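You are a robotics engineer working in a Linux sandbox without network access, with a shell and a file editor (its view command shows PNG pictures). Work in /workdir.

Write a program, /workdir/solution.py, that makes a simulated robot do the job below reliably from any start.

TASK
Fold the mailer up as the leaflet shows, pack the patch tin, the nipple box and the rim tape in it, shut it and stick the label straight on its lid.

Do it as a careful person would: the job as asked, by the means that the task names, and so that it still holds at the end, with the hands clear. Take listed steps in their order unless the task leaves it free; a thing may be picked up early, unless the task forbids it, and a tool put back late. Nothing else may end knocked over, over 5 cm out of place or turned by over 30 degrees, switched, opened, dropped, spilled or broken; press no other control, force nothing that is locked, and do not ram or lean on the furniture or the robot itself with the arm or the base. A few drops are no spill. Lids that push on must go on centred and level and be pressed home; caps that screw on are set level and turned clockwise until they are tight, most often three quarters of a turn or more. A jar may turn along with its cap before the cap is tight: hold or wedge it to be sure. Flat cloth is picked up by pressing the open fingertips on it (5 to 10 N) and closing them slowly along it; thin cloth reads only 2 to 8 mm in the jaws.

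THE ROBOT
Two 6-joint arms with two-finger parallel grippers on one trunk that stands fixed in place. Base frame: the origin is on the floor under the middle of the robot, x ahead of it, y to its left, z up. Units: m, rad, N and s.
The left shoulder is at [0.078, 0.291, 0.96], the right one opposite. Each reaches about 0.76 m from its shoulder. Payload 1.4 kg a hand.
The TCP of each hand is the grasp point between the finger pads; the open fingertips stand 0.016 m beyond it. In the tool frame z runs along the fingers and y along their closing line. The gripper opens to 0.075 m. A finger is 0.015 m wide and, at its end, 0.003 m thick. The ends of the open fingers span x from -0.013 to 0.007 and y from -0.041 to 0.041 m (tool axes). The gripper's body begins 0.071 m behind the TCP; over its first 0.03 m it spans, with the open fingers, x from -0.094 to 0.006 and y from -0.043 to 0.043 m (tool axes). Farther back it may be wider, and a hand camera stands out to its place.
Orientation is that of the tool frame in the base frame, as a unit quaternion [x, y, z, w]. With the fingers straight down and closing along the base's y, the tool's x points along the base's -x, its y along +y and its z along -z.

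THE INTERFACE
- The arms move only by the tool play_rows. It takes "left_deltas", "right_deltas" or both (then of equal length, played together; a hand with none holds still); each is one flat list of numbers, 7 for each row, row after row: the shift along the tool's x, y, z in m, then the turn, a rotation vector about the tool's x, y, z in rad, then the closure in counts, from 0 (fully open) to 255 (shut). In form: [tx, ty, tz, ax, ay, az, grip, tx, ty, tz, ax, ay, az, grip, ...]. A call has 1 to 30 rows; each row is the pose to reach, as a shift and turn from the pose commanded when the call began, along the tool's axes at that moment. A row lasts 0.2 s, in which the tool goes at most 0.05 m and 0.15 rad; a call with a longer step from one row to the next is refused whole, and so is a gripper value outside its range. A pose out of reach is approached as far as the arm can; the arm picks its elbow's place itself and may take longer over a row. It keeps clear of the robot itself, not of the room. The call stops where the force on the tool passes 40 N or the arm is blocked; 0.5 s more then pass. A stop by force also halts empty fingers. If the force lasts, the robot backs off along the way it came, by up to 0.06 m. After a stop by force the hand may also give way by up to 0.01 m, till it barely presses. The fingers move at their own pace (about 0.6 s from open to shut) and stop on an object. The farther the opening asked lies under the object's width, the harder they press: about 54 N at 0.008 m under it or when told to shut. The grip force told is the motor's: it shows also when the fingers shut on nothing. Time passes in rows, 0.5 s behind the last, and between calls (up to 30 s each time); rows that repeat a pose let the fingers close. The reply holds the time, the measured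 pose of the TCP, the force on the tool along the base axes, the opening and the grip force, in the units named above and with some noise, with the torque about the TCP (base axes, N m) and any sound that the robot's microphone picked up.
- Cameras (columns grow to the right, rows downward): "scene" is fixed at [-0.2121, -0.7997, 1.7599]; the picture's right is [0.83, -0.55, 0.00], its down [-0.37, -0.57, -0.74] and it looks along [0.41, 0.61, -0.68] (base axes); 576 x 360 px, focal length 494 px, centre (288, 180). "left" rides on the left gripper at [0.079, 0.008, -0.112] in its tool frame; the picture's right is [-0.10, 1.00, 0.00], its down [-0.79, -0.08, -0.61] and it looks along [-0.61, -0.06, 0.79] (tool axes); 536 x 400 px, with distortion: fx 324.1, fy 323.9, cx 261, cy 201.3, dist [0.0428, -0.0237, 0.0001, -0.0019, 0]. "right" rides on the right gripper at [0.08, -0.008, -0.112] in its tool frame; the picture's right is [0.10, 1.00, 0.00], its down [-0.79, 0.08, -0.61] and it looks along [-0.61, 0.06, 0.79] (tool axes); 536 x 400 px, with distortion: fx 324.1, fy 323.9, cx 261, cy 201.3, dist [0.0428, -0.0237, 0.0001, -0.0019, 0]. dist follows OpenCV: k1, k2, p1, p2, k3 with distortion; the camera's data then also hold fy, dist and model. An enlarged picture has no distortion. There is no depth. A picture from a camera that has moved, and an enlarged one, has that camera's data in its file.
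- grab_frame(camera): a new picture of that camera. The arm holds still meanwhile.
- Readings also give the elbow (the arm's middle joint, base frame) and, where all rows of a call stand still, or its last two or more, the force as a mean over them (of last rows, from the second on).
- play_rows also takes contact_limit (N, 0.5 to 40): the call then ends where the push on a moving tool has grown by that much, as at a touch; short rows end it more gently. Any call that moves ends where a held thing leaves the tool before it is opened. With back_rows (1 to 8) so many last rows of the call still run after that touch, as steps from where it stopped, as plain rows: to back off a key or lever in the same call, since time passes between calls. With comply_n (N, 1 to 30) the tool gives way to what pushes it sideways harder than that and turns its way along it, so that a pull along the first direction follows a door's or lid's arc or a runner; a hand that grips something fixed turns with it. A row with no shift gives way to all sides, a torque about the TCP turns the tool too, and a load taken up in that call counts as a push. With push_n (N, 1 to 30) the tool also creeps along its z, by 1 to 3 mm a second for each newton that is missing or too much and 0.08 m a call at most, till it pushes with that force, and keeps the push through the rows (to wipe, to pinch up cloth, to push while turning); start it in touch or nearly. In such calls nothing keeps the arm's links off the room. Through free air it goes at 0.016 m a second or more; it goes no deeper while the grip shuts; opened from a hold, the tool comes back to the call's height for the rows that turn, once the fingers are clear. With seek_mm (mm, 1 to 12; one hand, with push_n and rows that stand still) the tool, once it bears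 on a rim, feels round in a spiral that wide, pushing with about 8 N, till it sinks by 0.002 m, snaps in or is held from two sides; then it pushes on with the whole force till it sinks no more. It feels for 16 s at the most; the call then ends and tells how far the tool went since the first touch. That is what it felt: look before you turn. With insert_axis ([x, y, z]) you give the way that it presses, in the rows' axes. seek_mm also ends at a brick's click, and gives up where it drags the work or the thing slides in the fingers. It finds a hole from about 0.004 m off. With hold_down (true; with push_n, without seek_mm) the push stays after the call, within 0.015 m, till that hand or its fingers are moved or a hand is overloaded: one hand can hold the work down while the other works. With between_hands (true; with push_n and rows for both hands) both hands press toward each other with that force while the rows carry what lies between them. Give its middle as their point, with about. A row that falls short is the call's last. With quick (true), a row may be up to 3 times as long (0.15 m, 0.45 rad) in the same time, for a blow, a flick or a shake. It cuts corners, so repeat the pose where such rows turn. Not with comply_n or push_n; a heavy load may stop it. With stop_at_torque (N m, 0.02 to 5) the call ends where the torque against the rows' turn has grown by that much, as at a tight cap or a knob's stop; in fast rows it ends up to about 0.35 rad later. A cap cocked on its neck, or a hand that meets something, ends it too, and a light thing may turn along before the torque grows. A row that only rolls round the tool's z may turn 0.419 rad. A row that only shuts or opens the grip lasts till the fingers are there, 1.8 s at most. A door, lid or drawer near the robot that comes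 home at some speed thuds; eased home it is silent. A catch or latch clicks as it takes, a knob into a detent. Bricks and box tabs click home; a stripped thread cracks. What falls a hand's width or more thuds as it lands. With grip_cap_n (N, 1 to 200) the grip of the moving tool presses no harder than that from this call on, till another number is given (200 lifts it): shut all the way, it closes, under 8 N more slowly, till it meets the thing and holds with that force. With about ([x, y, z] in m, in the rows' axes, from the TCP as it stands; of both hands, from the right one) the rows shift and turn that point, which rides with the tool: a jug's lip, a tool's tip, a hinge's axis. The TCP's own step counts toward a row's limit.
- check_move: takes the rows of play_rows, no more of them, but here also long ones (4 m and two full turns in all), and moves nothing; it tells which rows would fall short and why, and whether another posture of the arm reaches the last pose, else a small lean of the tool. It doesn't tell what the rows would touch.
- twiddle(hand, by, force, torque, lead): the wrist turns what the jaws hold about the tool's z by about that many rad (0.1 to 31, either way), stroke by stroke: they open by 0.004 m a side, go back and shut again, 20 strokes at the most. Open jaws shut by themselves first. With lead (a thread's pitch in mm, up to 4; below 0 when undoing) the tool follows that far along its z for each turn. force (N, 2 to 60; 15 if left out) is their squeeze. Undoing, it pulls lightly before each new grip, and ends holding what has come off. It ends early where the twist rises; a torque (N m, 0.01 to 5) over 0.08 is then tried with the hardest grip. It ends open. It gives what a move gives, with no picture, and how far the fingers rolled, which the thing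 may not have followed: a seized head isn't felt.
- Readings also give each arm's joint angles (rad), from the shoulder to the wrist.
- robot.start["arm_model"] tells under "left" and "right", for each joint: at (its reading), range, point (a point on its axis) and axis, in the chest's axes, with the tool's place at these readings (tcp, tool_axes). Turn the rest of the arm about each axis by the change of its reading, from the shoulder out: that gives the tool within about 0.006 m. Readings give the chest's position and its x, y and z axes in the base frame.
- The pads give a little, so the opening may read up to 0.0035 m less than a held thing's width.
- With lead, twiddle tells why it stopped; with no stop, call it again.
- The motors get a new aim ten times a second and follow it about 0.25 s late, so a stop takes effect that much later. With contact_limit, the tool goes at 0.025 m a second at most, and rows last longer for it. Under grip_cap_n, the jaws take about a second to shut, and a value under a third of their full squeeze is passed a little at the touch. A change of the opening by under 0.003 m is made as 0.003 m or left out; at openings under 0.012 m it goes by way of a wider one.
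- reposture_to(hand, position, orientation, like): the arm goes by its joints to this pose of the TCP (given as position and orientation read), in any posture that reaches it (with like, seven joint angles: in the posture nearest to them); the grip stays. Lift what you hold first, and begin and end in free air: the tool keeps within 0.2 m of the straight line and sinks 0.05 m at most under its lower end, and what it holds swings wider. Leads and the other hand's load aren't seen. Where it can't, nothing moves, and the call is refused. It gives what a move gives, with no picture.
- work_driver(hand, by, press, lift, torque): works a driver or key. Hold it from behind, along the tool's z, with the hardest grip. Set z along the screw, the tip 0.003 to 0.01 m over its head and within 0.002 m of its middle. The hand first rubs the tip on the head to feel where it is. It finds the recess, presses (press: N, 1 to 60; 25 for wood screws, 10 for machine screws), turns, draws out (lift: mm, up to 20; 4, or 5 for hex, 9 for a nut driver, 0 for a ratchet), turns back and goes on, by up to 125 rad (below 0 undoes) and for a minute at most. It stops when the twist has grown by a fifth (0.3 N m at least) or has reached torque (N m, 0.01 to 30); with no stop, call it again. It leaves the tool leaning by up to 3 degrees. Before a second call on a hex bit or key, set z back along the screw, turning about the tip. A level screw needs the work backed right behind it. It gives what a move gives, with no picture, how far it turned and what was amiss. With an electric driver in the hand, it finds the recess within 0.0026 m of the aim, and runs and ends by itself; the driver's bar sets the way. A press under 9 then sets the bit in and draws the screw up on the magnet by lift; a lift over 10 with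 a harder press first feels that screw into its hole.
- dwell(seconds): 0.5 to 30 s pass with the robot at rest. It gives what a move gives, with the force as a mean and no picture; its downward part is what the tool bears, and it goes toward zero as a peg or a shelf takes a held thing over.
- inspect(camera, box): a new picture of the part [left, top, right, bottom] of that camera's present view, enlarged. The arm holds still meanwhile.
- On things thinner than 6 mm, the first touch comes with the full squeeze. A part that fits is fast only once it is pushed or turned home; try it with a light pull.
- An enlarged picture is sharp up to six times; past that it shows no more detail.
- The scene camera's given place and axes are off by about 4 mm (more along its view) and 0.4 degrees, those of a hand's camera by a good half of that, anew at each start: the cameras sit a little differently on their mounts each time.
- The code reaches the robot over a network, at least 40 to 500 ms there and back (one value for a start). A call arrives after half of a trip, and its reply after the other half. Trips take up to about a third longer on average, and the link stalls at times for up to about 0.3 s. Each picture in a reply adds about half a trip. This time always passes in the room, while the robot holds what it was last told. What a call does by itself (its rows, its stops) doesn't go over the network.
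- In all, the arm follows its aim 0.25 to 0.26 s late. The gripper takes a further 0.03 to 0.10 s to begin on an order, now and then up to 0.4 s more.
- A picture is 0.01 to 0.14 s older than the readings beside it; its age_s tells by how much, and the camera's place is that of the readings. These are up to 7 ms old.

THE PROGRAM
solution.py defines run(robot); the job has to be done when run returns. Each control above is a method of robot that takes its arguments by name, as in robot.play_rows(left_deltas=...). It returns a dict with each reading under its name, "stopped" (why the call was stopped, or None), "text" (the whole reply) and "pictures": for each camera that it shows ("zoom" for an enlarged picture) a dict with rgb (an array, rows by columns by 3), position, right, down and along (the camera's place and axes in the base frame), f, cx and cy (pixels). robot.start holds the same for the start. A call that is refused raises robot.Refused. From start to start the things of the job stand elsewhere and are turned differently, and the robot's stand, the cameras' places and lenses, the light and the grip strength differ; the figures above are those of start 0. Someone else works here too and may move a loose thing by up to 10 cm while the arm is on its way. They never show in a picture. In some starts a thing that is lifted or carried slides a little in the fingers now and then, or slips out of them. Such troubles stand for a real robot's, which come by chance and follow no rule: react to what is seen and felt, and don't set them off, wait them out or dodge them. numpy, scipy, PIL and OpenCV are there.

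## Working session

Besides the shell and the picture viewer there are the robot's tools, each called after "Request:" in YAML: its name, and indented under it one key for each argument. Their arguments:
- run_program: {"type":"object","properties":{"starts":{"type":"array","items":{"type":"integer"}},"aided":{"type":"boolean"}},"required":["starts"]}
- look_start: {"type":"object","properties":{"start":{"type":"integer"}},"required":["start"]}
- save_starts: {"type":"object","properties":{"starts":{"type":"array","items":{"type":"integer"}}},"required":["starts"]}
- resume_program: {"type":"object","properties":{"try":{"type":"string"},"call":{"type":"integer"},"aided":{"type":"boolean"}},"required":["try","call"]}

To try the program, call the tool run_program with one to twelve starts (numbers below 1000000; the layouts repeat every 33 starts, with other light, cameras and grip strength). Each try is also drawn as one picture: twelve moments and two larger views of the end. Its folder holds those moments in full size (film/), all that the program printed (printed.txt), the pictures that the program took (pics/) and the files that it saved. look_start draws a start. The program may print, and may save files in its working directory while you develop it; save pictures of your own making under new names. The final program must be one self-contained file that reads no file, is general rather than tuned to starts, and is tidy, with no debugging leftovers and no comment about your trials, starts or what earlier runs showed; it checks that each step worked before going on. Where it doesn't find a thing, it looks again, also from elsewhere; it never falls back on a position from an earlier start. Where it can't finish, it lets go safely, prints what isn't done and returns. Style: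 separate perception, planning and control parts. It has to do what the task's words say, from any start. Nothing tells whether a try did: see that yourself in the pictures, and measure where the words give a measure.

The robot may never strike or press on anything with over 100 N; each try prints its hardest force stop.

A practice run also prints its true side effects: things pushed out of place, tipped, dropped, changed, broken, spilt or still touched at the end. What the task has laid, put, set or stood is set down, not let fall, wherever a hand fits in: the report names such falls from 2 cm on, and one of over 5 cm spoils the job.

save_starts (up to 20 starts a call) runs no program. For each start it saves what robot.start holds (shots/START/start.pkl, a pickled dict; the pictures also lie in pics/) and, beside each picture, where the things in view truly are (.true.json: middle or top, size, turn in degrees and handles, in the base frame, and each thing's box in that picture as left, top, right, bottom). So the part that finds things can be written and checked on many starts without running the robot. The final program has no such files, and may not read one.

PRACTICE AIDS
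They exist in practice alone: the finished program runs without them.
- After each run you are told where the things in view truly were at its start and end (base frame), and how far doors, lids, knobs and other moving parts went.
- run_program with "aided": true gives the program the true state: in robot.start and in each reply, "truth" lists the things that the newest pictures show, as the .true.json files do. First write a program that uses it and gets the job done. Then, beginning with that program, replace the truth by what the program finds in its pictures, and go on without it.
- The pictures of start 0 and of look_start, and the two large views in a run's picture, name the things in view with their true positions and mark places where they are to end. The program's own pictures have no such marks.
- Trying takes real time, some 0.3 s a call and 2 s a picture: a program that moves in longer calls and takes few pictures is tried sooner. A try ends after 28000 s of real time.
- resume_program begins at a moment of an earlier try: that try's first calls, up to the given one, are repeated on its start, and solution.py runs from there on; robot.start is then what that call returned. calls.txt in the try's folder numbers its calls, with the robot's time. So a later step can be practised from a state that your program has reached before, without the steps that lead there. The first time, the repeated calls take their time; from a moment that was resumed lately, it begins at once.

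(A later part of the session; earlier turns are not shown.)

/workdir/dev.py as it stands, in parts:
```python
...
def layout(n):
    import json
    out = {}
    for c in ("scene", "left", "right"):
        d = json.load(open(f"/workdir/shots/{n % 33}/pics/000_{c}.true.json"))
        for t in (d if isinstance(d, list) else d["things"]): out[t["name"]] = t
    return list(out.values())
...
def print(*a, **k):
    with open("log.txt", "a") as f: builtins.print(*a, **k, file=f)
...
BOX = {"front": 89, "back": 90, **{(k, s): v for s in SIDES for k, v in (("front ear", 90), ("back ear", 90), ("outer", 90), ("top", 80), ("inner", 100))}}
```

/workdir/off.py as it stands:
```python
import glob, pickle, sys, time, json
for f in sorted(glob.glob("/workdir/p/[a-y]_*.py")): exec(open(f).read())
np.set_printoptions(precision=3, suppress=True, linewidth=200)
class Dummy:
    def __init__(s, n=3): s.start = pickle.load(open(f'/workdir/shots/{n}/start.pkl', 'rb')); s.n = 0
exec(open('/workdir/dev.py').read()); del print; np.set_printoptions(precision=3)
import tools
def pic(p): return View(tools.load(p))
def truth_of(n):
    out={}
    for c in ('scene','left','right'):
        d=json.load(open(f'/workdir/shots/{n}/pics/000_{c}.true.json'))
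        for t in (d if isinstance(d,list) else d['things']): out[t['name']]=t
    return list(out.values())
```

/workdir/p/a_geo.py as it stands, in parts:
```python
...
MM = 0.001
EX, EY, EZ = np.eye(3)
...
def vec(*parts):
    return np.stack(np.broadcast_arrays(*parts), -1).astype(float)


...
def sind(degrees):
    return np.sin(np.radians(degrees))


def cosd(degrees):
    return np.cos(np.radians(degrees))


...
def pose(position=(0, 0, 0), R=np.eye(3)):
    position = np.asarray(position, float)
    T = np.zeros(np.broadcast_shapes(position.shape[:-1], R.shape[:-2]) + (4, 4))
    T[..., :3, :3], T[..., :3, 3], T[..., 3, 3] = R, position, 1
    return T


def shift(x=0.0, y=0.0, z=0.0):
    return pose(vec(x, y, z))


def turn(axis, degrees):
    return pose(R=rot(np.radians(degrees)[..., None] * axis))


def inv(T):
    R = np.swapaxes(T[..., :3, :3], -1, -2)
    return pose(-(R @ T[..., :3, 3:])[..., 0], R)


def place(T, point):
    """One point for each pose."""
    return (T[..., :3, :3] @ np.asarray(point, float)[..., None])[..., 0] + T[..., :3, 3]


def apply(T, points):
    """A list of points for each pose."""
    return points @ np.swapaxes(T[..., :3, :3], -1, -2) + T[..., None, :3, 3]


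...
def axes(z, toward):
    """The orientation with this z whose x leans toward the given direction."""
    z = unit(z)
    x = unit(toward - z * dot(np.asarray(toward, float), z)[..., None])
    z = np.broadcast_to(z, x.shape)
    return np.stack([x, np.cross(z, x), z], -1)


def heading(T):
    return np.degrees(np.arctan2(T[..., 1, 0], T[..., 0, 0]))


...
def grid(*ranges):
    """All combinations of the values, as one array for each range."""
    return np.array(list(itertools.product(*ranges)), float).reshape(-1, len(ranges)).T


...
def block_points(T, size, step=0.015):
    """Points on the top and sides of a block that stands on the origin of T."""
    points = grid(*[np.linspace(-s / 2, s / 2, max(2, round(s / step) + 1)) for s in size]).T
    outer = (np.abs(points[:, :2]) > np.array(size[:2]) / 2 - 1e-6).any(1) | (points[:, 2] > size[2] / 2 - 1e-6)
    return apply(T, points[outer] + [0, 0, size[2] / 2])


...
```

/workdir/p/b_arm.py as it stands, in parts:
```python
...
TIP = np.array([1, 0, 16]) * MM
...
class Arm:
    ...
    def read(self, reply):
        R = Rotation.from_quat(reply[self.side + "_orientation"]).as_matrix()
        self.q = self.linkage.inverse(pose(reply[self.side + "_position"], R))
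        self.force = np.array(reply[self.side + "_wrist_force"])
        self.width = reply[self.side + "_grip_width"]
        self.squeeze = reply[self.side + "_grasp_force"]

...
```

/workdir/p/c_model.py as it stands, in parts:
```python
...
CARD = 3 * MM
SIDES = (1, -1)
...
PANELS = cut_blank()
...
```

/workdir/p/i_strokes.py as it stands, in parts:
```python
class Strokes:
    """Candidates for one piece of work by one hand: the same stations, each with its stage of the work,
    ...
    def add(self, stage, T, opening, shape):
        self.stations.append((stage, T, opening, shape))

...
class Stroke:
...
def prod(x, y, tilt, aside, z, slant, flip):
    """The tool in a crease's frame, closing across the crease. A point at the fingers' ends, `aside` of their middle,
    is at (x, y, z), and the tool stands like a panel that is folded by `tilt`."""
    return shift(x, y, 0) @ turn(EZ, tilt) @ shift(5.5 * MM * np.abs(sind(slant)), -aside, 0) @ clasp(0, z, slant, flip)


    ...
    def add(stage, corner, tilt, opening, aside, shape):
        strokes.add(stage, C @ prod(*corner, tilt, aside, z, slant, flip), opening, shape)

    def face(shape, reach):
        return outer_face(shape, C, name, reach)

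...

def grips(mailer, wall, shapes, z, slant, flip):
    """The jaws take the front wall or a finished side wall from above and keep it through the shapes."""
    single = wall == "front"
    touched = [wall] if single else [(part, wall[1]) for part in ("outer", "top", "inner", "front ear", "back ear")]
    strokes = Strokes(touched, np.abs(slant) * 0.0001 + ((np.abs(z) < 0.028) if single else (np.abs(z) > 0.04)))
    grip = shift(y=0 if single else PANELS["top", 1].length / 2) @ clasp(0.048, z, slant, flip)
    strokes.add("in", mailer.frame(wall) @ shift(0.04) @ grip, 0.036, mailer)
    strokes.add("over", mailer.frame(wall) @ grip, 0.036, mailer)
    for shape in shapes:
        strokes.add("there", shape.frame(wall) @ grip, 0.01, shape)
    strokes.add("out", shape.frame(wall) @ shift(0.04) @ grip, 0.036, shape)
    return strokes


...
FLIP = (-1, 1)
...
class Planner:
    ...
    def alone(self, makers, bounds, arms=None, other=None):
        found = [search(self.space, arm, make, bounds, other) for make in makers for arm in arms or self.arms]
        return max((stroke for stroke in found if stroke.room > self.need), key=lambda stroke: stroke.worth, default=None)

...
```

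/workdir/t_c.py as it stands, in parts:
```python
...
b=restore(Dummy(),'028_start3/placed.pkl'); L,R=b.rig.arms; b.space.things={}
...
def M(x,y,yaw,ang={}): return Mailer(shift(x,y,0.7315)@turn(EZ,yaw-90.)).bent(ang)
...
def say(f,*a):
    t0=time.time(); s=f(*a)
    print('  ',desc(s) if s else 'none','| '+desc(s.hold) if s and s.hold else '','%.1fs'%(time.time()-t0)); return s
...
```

View /workdir/v/a.png

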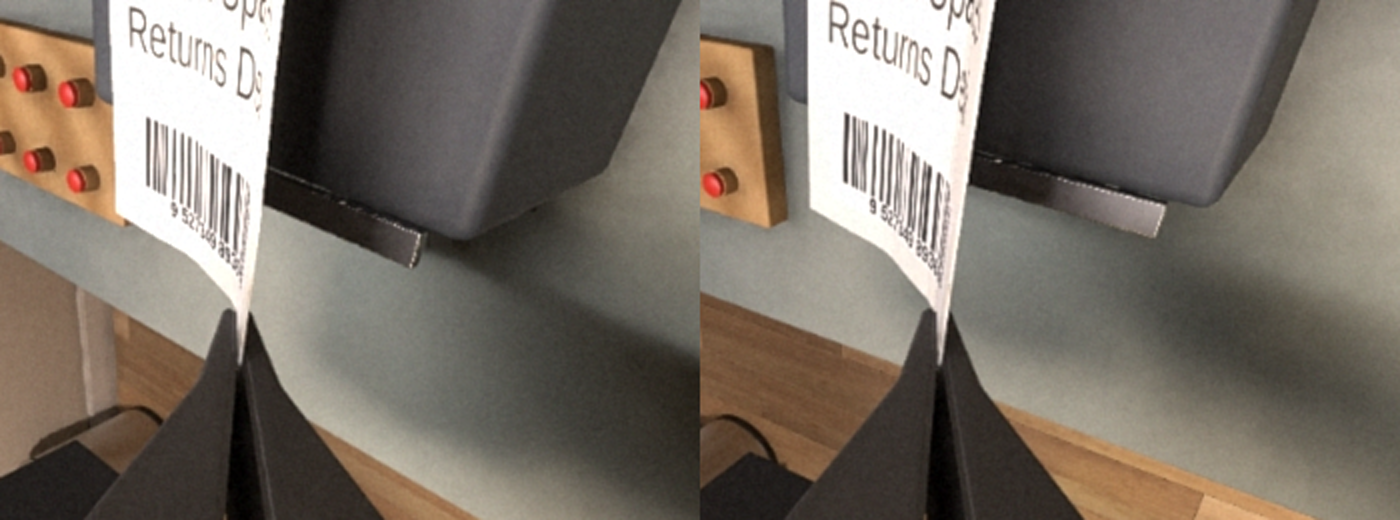

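```bash
cd /workdir && cat >> p/c_model.py <<'EOF'


# ---------------------------------------------------------------- model of the label and its feeder
# The label's frame: x to its right, y to the top of its text, z out of its face. It bends between thirds of its sides.

LABEL = np.array([100, 92]) * MM
THIRD = LABEL / 3
SQUARE = np.array([(1, 1), (-1, 1), (-1, -1), (1, -1)]) / 2


def bent_corner(side, roll, tilt):
    """The frame of a front corner of the label when its side is raised by `roll` and its front by `tilt`."""
    return shift(side * THIRD[0] / 2) @ turn(EY, -side * roll) @ shift(0, -THIRD[1] / 2) @ turn(EX, -tilt)


def feeder_points(label):
    """Points on the feeder and its lip, from the pose of the label on it."""
    lip = grid(np.linspace(-0.052, 0.052, 27), (-0.0305, -0.026), (-0.002, 0)).T
    return np.vstack([block_points(label @ shift(0, 0.0365, -0.075), (0.12, 0.118, 0.075), 0.01), apply(label, lip)])


def label_place(mailer):
    """Where the label belongs on the shut lid."""
    return mailer.T @ shift(0.012, 0, PANELS["back"].length + CARD / 2)
EOF
python3 - <<'EOF'
s=open('/workdir/p/i_strokes.py').read()
new='''def labellings(mailer, label, side, way, across, deep, tilt, roll, laid_tilt, laid_roll, flip):
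    """The jaws take a corner of the label that stands out over the feeder's lip, coming from its front turned by `way` to
    its side, and peel it off across its width. They lay it on the lid, far edge first, and keep the corner raised."""
    back = vec(side * sind(way), -cosd(way), 0)
    R = axes(-back, np.where(flip < 0, -1, 1)[..., None] * np.cross(back, EZ))
    grip, goal = pose(vec(side * (THIRD[0] - across), deep - THIRD[1], 0) - R @ TIP, R), label_place(mailer)
    depth = np.minimum(across / sind(way).clip(0.01), deep / cosd(way).clip(0.01))
    strokes = Strokes([None], 0.6 * (0.014 - depth).clip(0) + 0.00005 * (tilt + roll) + 0.0001 * (laid_tilt + laid_roll))
    T = label @ bent_corner(side, roll, tilt) @ grip
    under = place(inv(label) @ T, TIP)[:, 2] - 0.02 * cosd(tilt) * cosd(roll)
    strokes.cost = strokes.cost + (under + 0.004).clip(0)
    strokes.add("in", pose(0.03 * back @ label[:3, :3].T) @ T, 0.04, mailer)
    for opening in (0.04, 0.02, 0.0):
        strokes.add("take", T, opening, mailer)
    for share, rise in ((0.5, 0.001), (1, 0.003), (1, 0.04), (1, 0.08)):
        strokes.add("peel", shift(z=rise) @ label @ bent_corner(side, roll + share * (32 - roll).clip(0), tilt) @ grip, 0.0, mailer)
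    for rows, rise in ((2, 0.05), (2, 0.012), (2, 0), (1, 0), (0, 0)):
        corner = bent_corner(side, laid_roll, laid_tilt)
        far = rows * vec(-side * THIRD[0], THIRD[1], 0)
        T = shift(z=rise) @ goal @ pose(far - place(pose(R=corner[:, :3, :3]), far)) @ corner @ grip
        strokes.add("above" if rise else "lay", T, 0.0, mailer)
    strokes.add("open", T, 0.008, mailer)
    strokes.add("out", T @ shift(z=-0.035), 0.008, mailer)
    return strokes


def taps(mailer, spots, way, opening, slant, flip):
    """Both fingertips come down on the label on the lid, either side of each of these spots on it."""
    strokes = Strokes(["lid", "flap", "front", "back"] + [(part, side) for part in ("wing", "top", "inner", "outer") for side in SIDES], np.abs(slant) * 0.0002)
    for x, y in spots:
        T = label_place(mailer) @ shift(x, y) @ turn(EZ, way) @ turn(EX, 90) @ prod(0, 0, 90, 0, 0, slant, flip)
        strokes.add("in", shift(z=0.02) @ T, opening, mailer)
        strokes.add("down", T, opening, mailer)
    return strokes


def grips('''
s=s.replace("def grips(",new,1)
s+='''
    def labelling(self, mailer, label, sides=SIDES):
        return self.alone([partial(labellings, mailer, label, side) for side in sides],
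                          [(0, 90), (0.011, 0.02), (0.006, 0.016), (0, 50), (0, 40), (0, 55), (0, 40), FLIP])

    def taps(self, mailer, spots, way, opening, arms=None, other=None):
        return self.alone([partial(taps, mailer, spots, way, opening)], [(-50, 50), FLIP], arms, other)
'''
open('/workdir/p/i_strokes.py','w').write(s)
EOF
cat >> truth.py <<'EOF'
def true_label(truth):
    t=[t for t in truth if t['name']=='label'][0]; return shift(*t['centre'])@turn(EZ,t['yaw'])
EOF
cat > t_h.py <<'EOF'
exec(open('/workdir/t_c.py').read())
SHUT={**BOX,'lid':90,'flap':90,('wing',1):90,('wing',-1):90}
import sys
for n in range(33):
  lab=true_label(layout(n)); b.space.things={'feeder':feeder_points(lab)}; print(n, lab[:2,3], '%.0f'%(heading(lab)+90))
  m=M(0.38,-0.11,0,SHUT)
  for side in SIDES: say(PL.labelling,m,lab,[side])
EOF
time python3 t_h.py
```

```text
0 [0.353 0.492] -34
   none  0.2s
   left None [7, 0.014, 0.01, 11, 26, 30, 11, 0.419] room 8  0.8s
1 [0.426 0.468] 22
   left None [3, 0.019, 0.01, 35, 2, 34, 11, 1] room 8  1.2s
   left None [0.076, 0.017, 0.01, 36, 0.347, 31, 14, 0.918] room 9  1.6s
2 [0.496 0.321] -10
   left None [3, 0.019, 0.01, 35, 2, 34, 11, 1] room 8  2.8s
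   left None [47, 0.02, 0.009, 31, 10, 23, 17, -0.243] room 6  1.3s
3 [0.422 0.416] -25
   left None [13, 0.02, 0.014, 22, 31, 30, 28, 0.597] room 6  1.2s
   left None [37, 0.017, 0.009, 21, 22, 26, 21, -1] room 7  1.1s
4 [0.264 0.411] 4
   right None [71, 0.013, 0.007, 28, 24, 11, 20, 0.244] room 6  1.1s
   left None [52, 0.02, 0.008, 28, 13, 27, 21, -0.135] room 6  1.3s
5 [0.356 0.347] 20
   right None [51, 0.012, 0.008, 21, 18, 19, 18, 0.48] room 7  3.1s
   left None [48, 0.02, 0.009, 28, 13, 27, 19, -0.142] room 6  1.9s
6 [0.45  0.326] 6
   left None [3, 0.019, 0.01, 35, 2, 34, 11, 1] room 8  3.0s
   left None [0.0, 0.013, 0.013, 30, 12, 28, 10, 0.812] room 6  1.7s
7 [0.454 0.435] -23
   left None [13, 0.017, 0.01, 25, 15, 39, 30, 0.787] room 8  1.1s
   left None [37, 0.017, 0.009, 21, 22, 26, 21, -1] room 7  1.0s
8 [0.488 0.43 ] 16
   left None [5, 0.014, 0.009, 26, 11, 38, 8, 0.68] room 9  1.3s
   left None [0.0, 0.013, 0.013, 31, 11, 27, 11, 0.794] room 6  1.6s
9 [0.35  0.358] -4
   right None [59, 0.013, 0.009, 23, 23, 16, 22, 0.685] room 6  2.2s
   left None [52, 0.02, 0.008, 28, 13, 27, 21, -0.135] room 6  1.3s
10 [0.299 0.397] -17
   right None [78, 0.014, 0.006, 20, 33, 13, 18, 0.726] room 5  1.0s
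   left None [44, 0.016, 0.01, 24, 19, 21, 18, -0.688] room 6  1.1s
11 [0.319 0.328] -6
   right None [59, 0.014, 0.007, 23, 27, 17, 25, 0.752] room 9  1.0s
   left None [55, 0.013, 0.007, 27, 12, 19, 16, -0.404] room 7  1.2s
12 [0.338 0.422] 6
   right None [62, 0.011, 0.008, 20, 24, 31, 14, 0.417] room 6  1.9s
   left None [52, 0.02, 0.008, 28, 13, 27, 21, -0.135] room 6  1.2s
13 [0.468 0.361] 8
   left None [3, 0.02, 0.011, 35, 6, 33, 14, 1] room 8  2.4s
   left None [0.0, 0.012, 0.008, 29, 3, 38, 8, 0.241] room 10  1.6s
14 [0.338 0.331] 25
   right None [51, 0.012, 0.008, 21, 18, 19, 18, 0.48] room 7  2.8s
   left None [65, 0.013, 0.007, 28, 22, 33, 25, -0.693] room 8  1.9s
15 [0.332 0.328] -3
   right None [57, 0.012, 0.009, 23, 24, 17, 21, 0.747] room 7  2.0s
   left None [52, 0.012, 0.008, 27, 12, 26, 16, -0.522] room 7  1.3s
16 [0.399 0.486] 7
   left None [6, 0.014, 0.014, 39, 6, 28, 13, 0.154] room 6  1.1s
   left None [49, 0.02, 0.009, 30, 12, 24, 22, -0.189] room 6  1.3s
17 [0.306 0.325] -12
   right None [69, 0.013, 0.007, 20, 38, 13, 24, 0.624] room 8  0.9s
   left None [52, 0.012, 0.008, 27, 12, 26, 16, -0.522] room 7  1.2sTraceback (most recent call last):
  File "/workdir/t_h.py", line 5, in <module>
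    lab=true_label(layout(n)); b.space.things={'feeder':feeder_points(lab)}; print(n, lab[:2,3], '%.0f'%(heading(lab)+90))
  File "<string>", line 56, in true_label
IndexError: list index out of range

real	0m55.049s
user	0m45.689s
sys	0m9.498s
```

```bash
cd /workdir && ls && wc -l p/*.py dev.py truth.py && cat b.sh lg.sh && cat p/a_geo.py p/b_arm.py
```

```text
__pycache__
an1.py
an2.py
an3.py
an4.py
an5.py
an6.py
b.sh
calall.pkl
dev.py
geo.py
hs.py
lg.sh
off.py
outl.py
p
pics
recal.py
rect.py
runs
shots
solution.py
src
start0
sv.py
t1.py
t_b.py
t_body.py
t_body2.py
t_c.py
t_d.py
t_e.py
t_f.py
t_find.py
t_g.py
t_h.py
t_look.py
t_meet.py
t_meet2.py
tools.py
top.py
truth.py
v
x
   165 p/a_geo.py
   152 p/b_arm.py
   152 p/c_model.py
   149 p/d_space.py
   107 p/e_rig.py
   325 p/f_see.py
    44 p/g_eyes.py
    57 p/h_plan.py
   541 p/i_strokes.py
    74 p/j_job.py
   232 p/k_fold.py
    42 p/l_steps.py
   125 dev.py
    56 truth.py
  2221 total
#!/bin/bash
cd /workdir; cat p/[a-y]_*.py dev.py "$@" > solution.py; python3 -m py_compile solution.py
#!/bin/bash
# lg.sh run start [filter]
for s in $2; do echo "== $1 start $s"; grep -v '^  File\|^    \|^Traceback\|^$' runs/$1_start$s/log.txt | grep -E "${3:-.}" | cut -c1-${4:-170}; done
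"""Folds a mailer, packs three spares in it, shuts it and labels it.

Parts: geometry, models (arm, mailer, free space), control, perception, planning, and the job itself.
Lengths are in metres; fold angles are in degrees, all other angles in radians.
"""
import contextlib
import itertools
from functools import partial

import cv2
import numpy as np
from scipy.spatial import cKDTree
from scipy.spatial.transform import Rotation

MM = 0.001
EX, EY, EZ = np.eye(3)


class Trouble(Exception):
    """A step did not work out."""


# ---------------------------------------------------------------- geometry (all of it takes arrays of things)

def vec(*parts):
    return np.stack(np.broadcast_arrays(*parts), -1).astype(float)


def dot(a, b):
    return np.sum(a * b, -1)


def norm(a):
    return np.linalg.norm(a, axis=-1)


def unit(a):
    return np.asarray(a, float) / (norm(a)[..., None] + 1e-12)


def sind(degrees):
    return np.sin(np.radians(degrees))


def cosd(degrees):
    return np.cos(np.radians(degrees))


def rot(turn):
    turn = np.asarray(turn, float)
    return Rotation.from_rotvec(turn.reshape(-1, 3)).as_matrix().reshape(turn.shape[:-1] + (3, 3))


def rotvec(R):
    return Rotation.from_matrix(R.reshape(-1, 3, 3)).as_rotvec().reshape(R.shape[:-2] + (3,))


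def pose(position=(0, 0, 0), R=np.eye(3)):
    position = np.asarray(position, float)
    T = np.zeros(np.broadcast_shapes(position.shape[:-1], R.shape[:-2]) + (4, 4))
    T[..., :3, :3], T[..., :3, 3], T[..., 3, 3] = R, position, 1
    return T


def shift(x=0.0, y=0.0, z=0.0):
    return pose(vec(x, y, z))


def turn(axis, degrees):
    return pose(R=rot(np.radians(degrees)[..., None] * axis))


def inv(T):
    R = np.swapaxes(T[..., :3, :3], -1, -2)
    return pose(-(R @ T[..., :3, 3:])[..., 0], R)


def place(T, point):
    """One point for each pose."""
    return (T[..., :3, :3] @ np.asarray(point, float)[..., None])[..., 0] + T[..., :3, 3]


def apply(T, points):
    """A list of points for each pose."""
    return points @ np.swapaxes(T[..., :3, :3], -1, -2) + T[..., None, :3, 3]


def twist(x):
    return pose(x[..., :3], rot(x[..., 3:]))


def untwist(T):
    return np.concatenate([T[..., :3, 3], rotvec(T[..., :3, :3])], -1)


def axes(z, toward):
    """The orientation with this z whose x leans toward the given direction."""
    z = unit(z)
    x = unit(toward - z * dot(np.asarray(toward, float), z)[..., None])
    z = np.broadcast_to(z, x.shape)
    return np.stack([x, np.cross(z, x), z], -1)


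def heading(T):
    return np.degrees(np.arctan2(T[..., 1, 0], T[..., 0, 0]))


def wrap(degrees, period=360):
    return (degrees + period / 2) % period - period / 2


def gap(A, B):
    """Distance and angle between poses."""
    x = untwist(inv(A) @ B)
    return norm(x[..., :3]), norm(x[..., 3:])


def blend(A, B, share):
    return A @ twist(np.asarray(share, float)[..., None] * untwist(inv(A) @ B))


def grid(*ranges):
    """All combinations of the values, as one array for each range."""
    return np.array(list(itertools.product(*ranges)), float).reshape(-1, len(ranges)).T


def rim_points(polygon, step):
    """Points along a closed polygon's sides, and each side's direction."""
    points, ways = [], []
    for a, b in zip(polygon, np.roll(polygon, -1, 0)):
        count = max(1, round(norm(b - a) / step))
        points += [a + (b - a) * (i + 0.5) / count for i in range(count)]
        ways += [unit(b - a)] * count
    return np.array(points), np.array(ways)


def inside(polygon, points):
    """Which of the plane points lie within the polygon."""
    result = np.zeros(points.shape[:-1], bool)
    x, y = points[..., 0], points[..., 1]
    for (ax, ay), (bx, by) in zip(polygon, np.roll(polygon, -1, 0)):
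        if ay != by:
            result ^= ((ay > y) != (by > y)) & (x < ax + (y - ay) * (bx - ax) / (by - ay))
    return result


def block_points(T, size, step=0.015):
    """Points on the top and sides of a block that stands on the origin of T."""
    points = grid(*[np.linspace(-s / 2, s / 2, max(2, round(s / step) + 1)) for s in size]).T
    outer = (np.abs(points[:, :2]) > np.array(size[:2]) / 2 - 1e-6).any(1) | (points[:, 2] > size[2] / 2 - 1e-6)
    return apply(T, points[outer] + [0, 0, size[2] / 2])


def settle(misses, x, soft, rounds=3):
    """Least squares that heeds misses beyond `soft` less and less; gives the solution and its misses."""
    for _ in range(rounds):
        miss = misses(x)
        J, step = np.stack([(misses(x + 1e-6 * e) - miss) / 1e-6 for e in np.eye(len(x))], 1), 0 * x
        weight = np.ones(len(miss))
        for _ in range(15):
            step = -np.linalg.solve((J.T * weight) @ J, J.T @ (weight * miss))
            weight = 1 / (1 + ((miss + J @ step) / soft) ** 2)
        x = x + step
    return x, misses(x)


# ---------------------------------------------------------------- model of the arms

JOINTS = [0, 1, 3, 4, 5, 6]
OPEN = 75 * MM
TIP = np.array([1, 0, 16]) * MM

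# An arm's errors: joint zeros, camera mount (shift, turn), foot shift, foot tilt.
ERROR_MEAN = np.array([0, -6, 5, 7, 0, 0, 0.3, 0, 3.4, 2, 1, 0, 4, 0, -1.5, 0, -17]) / 1000
ERROR_MIRRORED = np.array([-2, 0, 0, 0, 2, 5, 0, 0, 0, 0, 0, 0, 0, 0.7, 0, 10, 0]) / 1000
ERROR_SPREAD = np.array([15, 12, 10, 35, 40, 40, 2.2, 2.2, 2.7, 4, 4, 4, 4, 3, 3, 5, 5]) / 1000
FLEX = np.array([1.0, 0.2, 13.5, 15, -10]) / 1000
MASSES = np.array([1.2, 0.9, 0.4, 0.4, 0.8])
BONE_RADII = np.array([40, 40, 44, 38, 36, 32]) * MM
STIFFNESS = np.array([250, 220, 95, 18, 13, 10])


class Linkage:
    """Closed-form kinematics. Angles: swing, lift, elbow, wrist pitch, wrist side, roll."""

    def __init__(self, model, chest):
        points = apply(chest, np.array(model["point"])[JOINTS])
        ways = unit(np.array(model["axis"])[JOINTS] @ chest[:3, :3].T)
        u, _, vt = np.linalg.svd(np.array(model["tool_axes"]).T)
        tool = chest @ pose(model["tcp"], u @ vt)
        along = np.linalg.lstsq(np.stack([ways[4], -ways[5]], 1), points[5] - points[4], rcond=None)[0][0]
        wrist = points[4] + along * ways[4]
        self.wrist = place(inv(tool), wrist)
        self.foot = points[0]
        self.shoulder = np.array([norm((points[1] - points[0])[:2]), points[1][2]])
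        self.links = norm(np.array([points[2] - points[1], points[3] - points[2], wrist - points[3]]))
        mirror = np.sign(ways[0][2])
        signs = np.array([mirror, 1, 1, 1, mirror, mirror])
        zeros = np.array([0, 0, 0.24, -0.24, np.pi / 2, 0])
        self.limits = np.sort((np.array(model["range"])[JOINTS] - zeros[:, None]) * signs[:, None], 1)

    @staticmethod
    def plane(swing):
        ahead = vec(np.cos(swing), np.sin(swing), 0)
        return ahead, np.cross(EZ, ahead), lambda a: np.sin(a)[..., None] * ahead + np.cos(a)[..., None] * EZ

    def forward(self, q):
        """The tool's pose; the places of shoulder, elbow, knuckle and wrist; the axes of the last five joints."""
        ahead, left, along = self.plane(q[..., 0])
        pitches = np.cumsum(q[..., 1:4], -1)
        joints = [self.foot * [1, 1, 0] + self.shoulder[0] * ahead + self.shoulder[1] * EZ]
        for i in range(3):
            joints.append(joints[-1] + self.links[i] * along(pitches[..., i]))
        across = along(pitches[..., 2] + np.pi / 2)
        z = np.cos(q[..., 4:5]) * along(pitches[..., 2]) - np.sin(q[..., 4:5]) * left
        R = axes(z, np.cos(q[..., 5:]) * across + np.sin(q[..., 5:]) * np.cross(z, across))
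        return pose(joints[3] - R @ self.wrist, R), np.stack(joints, -2), np.stack([left, left, left, across, z], -2)

    def bones(self, q):
        """Both ends of upper arm, elbow, forearm, knuckle, wrist motor and hand motor; BONE_RADII tells how thick they are."""
        T, joints, ways = self.forward(q)
        shoulder, elbow, knuckle, wrist = np.moveaxis(joints, -2, 0)
        line = unit(knuckle - elbow)
        corner = elbow + 0.014 * line + 0.058 * np.cross(line, ways[..., 0, :])
        return (np.stack([shoulder, elbow, corner, knuckle, wrist, wrist], -2),
                np.stack([elbow, corner, knuckle, wrist, wrist - 0.07 * ways[..., 3, :], wrist + 0.05 * T[..., :3, 2]], -2))

    def inverse(self, T):
        """Angles for the poses; one that is too far gets an elbow angle below zero."""
        x, z, wrist = T[..., :3, 0], T[..., :3, 2], place(T, self.wrist)
        swing = np.arctan2(wrist[..., 1] - self.foot[1], wrist[..., 0] - self.foot[0])
        ahead, left, along = self.plane(swing)
        pitch = np.arctan2(dot(z, ahead), z[..., 2]) % (2 * np.pi)
        span = wrist - self.links[2] * along(pitch) - self.foot * [1, 1, 0] - self.shoulder[0] * ahead - self.shoulder[1] * EZ
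        upper, lower = self.links[:2]
        cosine = (dot(span, span) - upper ** 2 - lower ** 2) / (2 * upper * lower)
        elbow = np.arccos(np.clip(cosine, -1, 1))
        lift = (np.arctan2(dot(span, ahead), span[..., 2]) + 1) % (2 * np.pi) - 1
        lift = lift - np.arctan2(lower * np.sin(elbow), upper + lower * np.cos(elbow))
        across = along(pitch + np.pi / 2)
        return vec(swing, lift, elbow - np.maximum(cosine - 1, 0), pitch - lift - elbow,
                   -np.arcsin(np.clip(dot(z, left), -1, 1)), np.arctan2(dot(np.cross(across, x), z), dot(across, x)))

    def room(self, q):
        """How far (rad) the postures stay from the limits and from a stretched elbow or a wrist turned square."""
        room = np.minimum(q - self.limits[:, 0], self.limits[:, 1] - q)
        room[..., 2] = np.minimum(room[..., 2], (q[..., 2] - 0.25) / 2)
        room[..., 4] -= 0.15
        return room.min(-1)


class Arm:
    """One arm: what it was told, what it reads, and where its hand truly is."""

    def __init__(self, side, start):
        self.side = side
        self.sign = 1 if side == "left" else -1
        self.linkage = Linkage(start["arm_model"][side], pose(start["chest position"], np.array(start["chest axes"]).T))
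        self.errors = self.usual_errors()
        self.mount = None
        self.read(start)
        self.aim_q = self.q
        self.opening = OPEN
        self.trail = []
        self.load = None

    def usual_errors(self):
        return ERROR_MEAN + self.sign * ERROR_MIRRORED

    def read(self, reply):
        R = Rotation.from_quat(reply[self.side + "_orientation"]).as_matrix()
        self.q = self.linkage.inverse(pose(reply[self.side + "_position"], R))
        self.force = np.array(reply[self.side + "_wrist_force"])
        self.width = reply[self.side + "_grip_width"]
        self.squeeze = reply[self.side + "_grasp_force"]

    def bend(self, q, errors):
        """What the links' angles have beyond the motors' readings."""
        T, joints, ways = self.linkage.forward(q)
        hand = place(T, self.linkage.wrist + [0.02, 0, 0.05])[..., None, :]
        centres = np.concatenate([(joints[..., :2, :] + joints[..., 1:3, :]) / 2, joints[..., 2:, :], hand], -2)
        moments = np.cumsum((centres * MASSES[:, None])[..., ::-1, :], -2)[..., ::-1, :]
        levers = moments - np.cumsum(MASSES[::-1])[::-1, None] * joints[..., [0, 1, 2, 3, 3], :]
        sag = FLEX * -9.81 * np.cross(ways, levers)[..., 2]
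        return errors[:6] + np.concatenate([0 * sag[..., :1], sag], -1)

    def footing(self, errors):
        R, foot = rot([errors[15], errors[16], 0]), self.linkage.foot
        return pose(foot - R @ foot + errors[12:15], R)

    def true(self, q, errors=None):
        errors = self.errors if errors is None else errors
        return self.footing(errors) @ self.linkage.forward(q + self.bend(q, errors))[0]

    def camera(self, q, errors=None):
        errors = self.errors if errors is None else errors
        return self.true(q, errors) @ self.mount @ twist(errors[6:12])

    def solve(self, T):
        """Motor angles that put the hand truly at the poses."""
        links = self.linkage.inverse(inv(self.footing(self.errors)) @ T)
        return links - self.bend(links, self.errors)

    def pushing(self, T, force, point=TIP):
        """The aims that make a point of the hand push with this force while it is held up at the poses."""
        q = self.solve(T)
        near = place(self.linkage.forward(q[..., None, :] + 1e-6 * np.eye(7, 6))[0], np.asarray(point)[..., None, :])
        return self.true(q + dot(near[..., :6, :] - near[..., 6:, :], np.asarray(force)[..., None, :]) / 1e-6 / STIFFNESS)

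    @property
    def at(self):
        return self.true(self.q)

    @property
    def aim(self):
        return self.true(self.aim_q)
```

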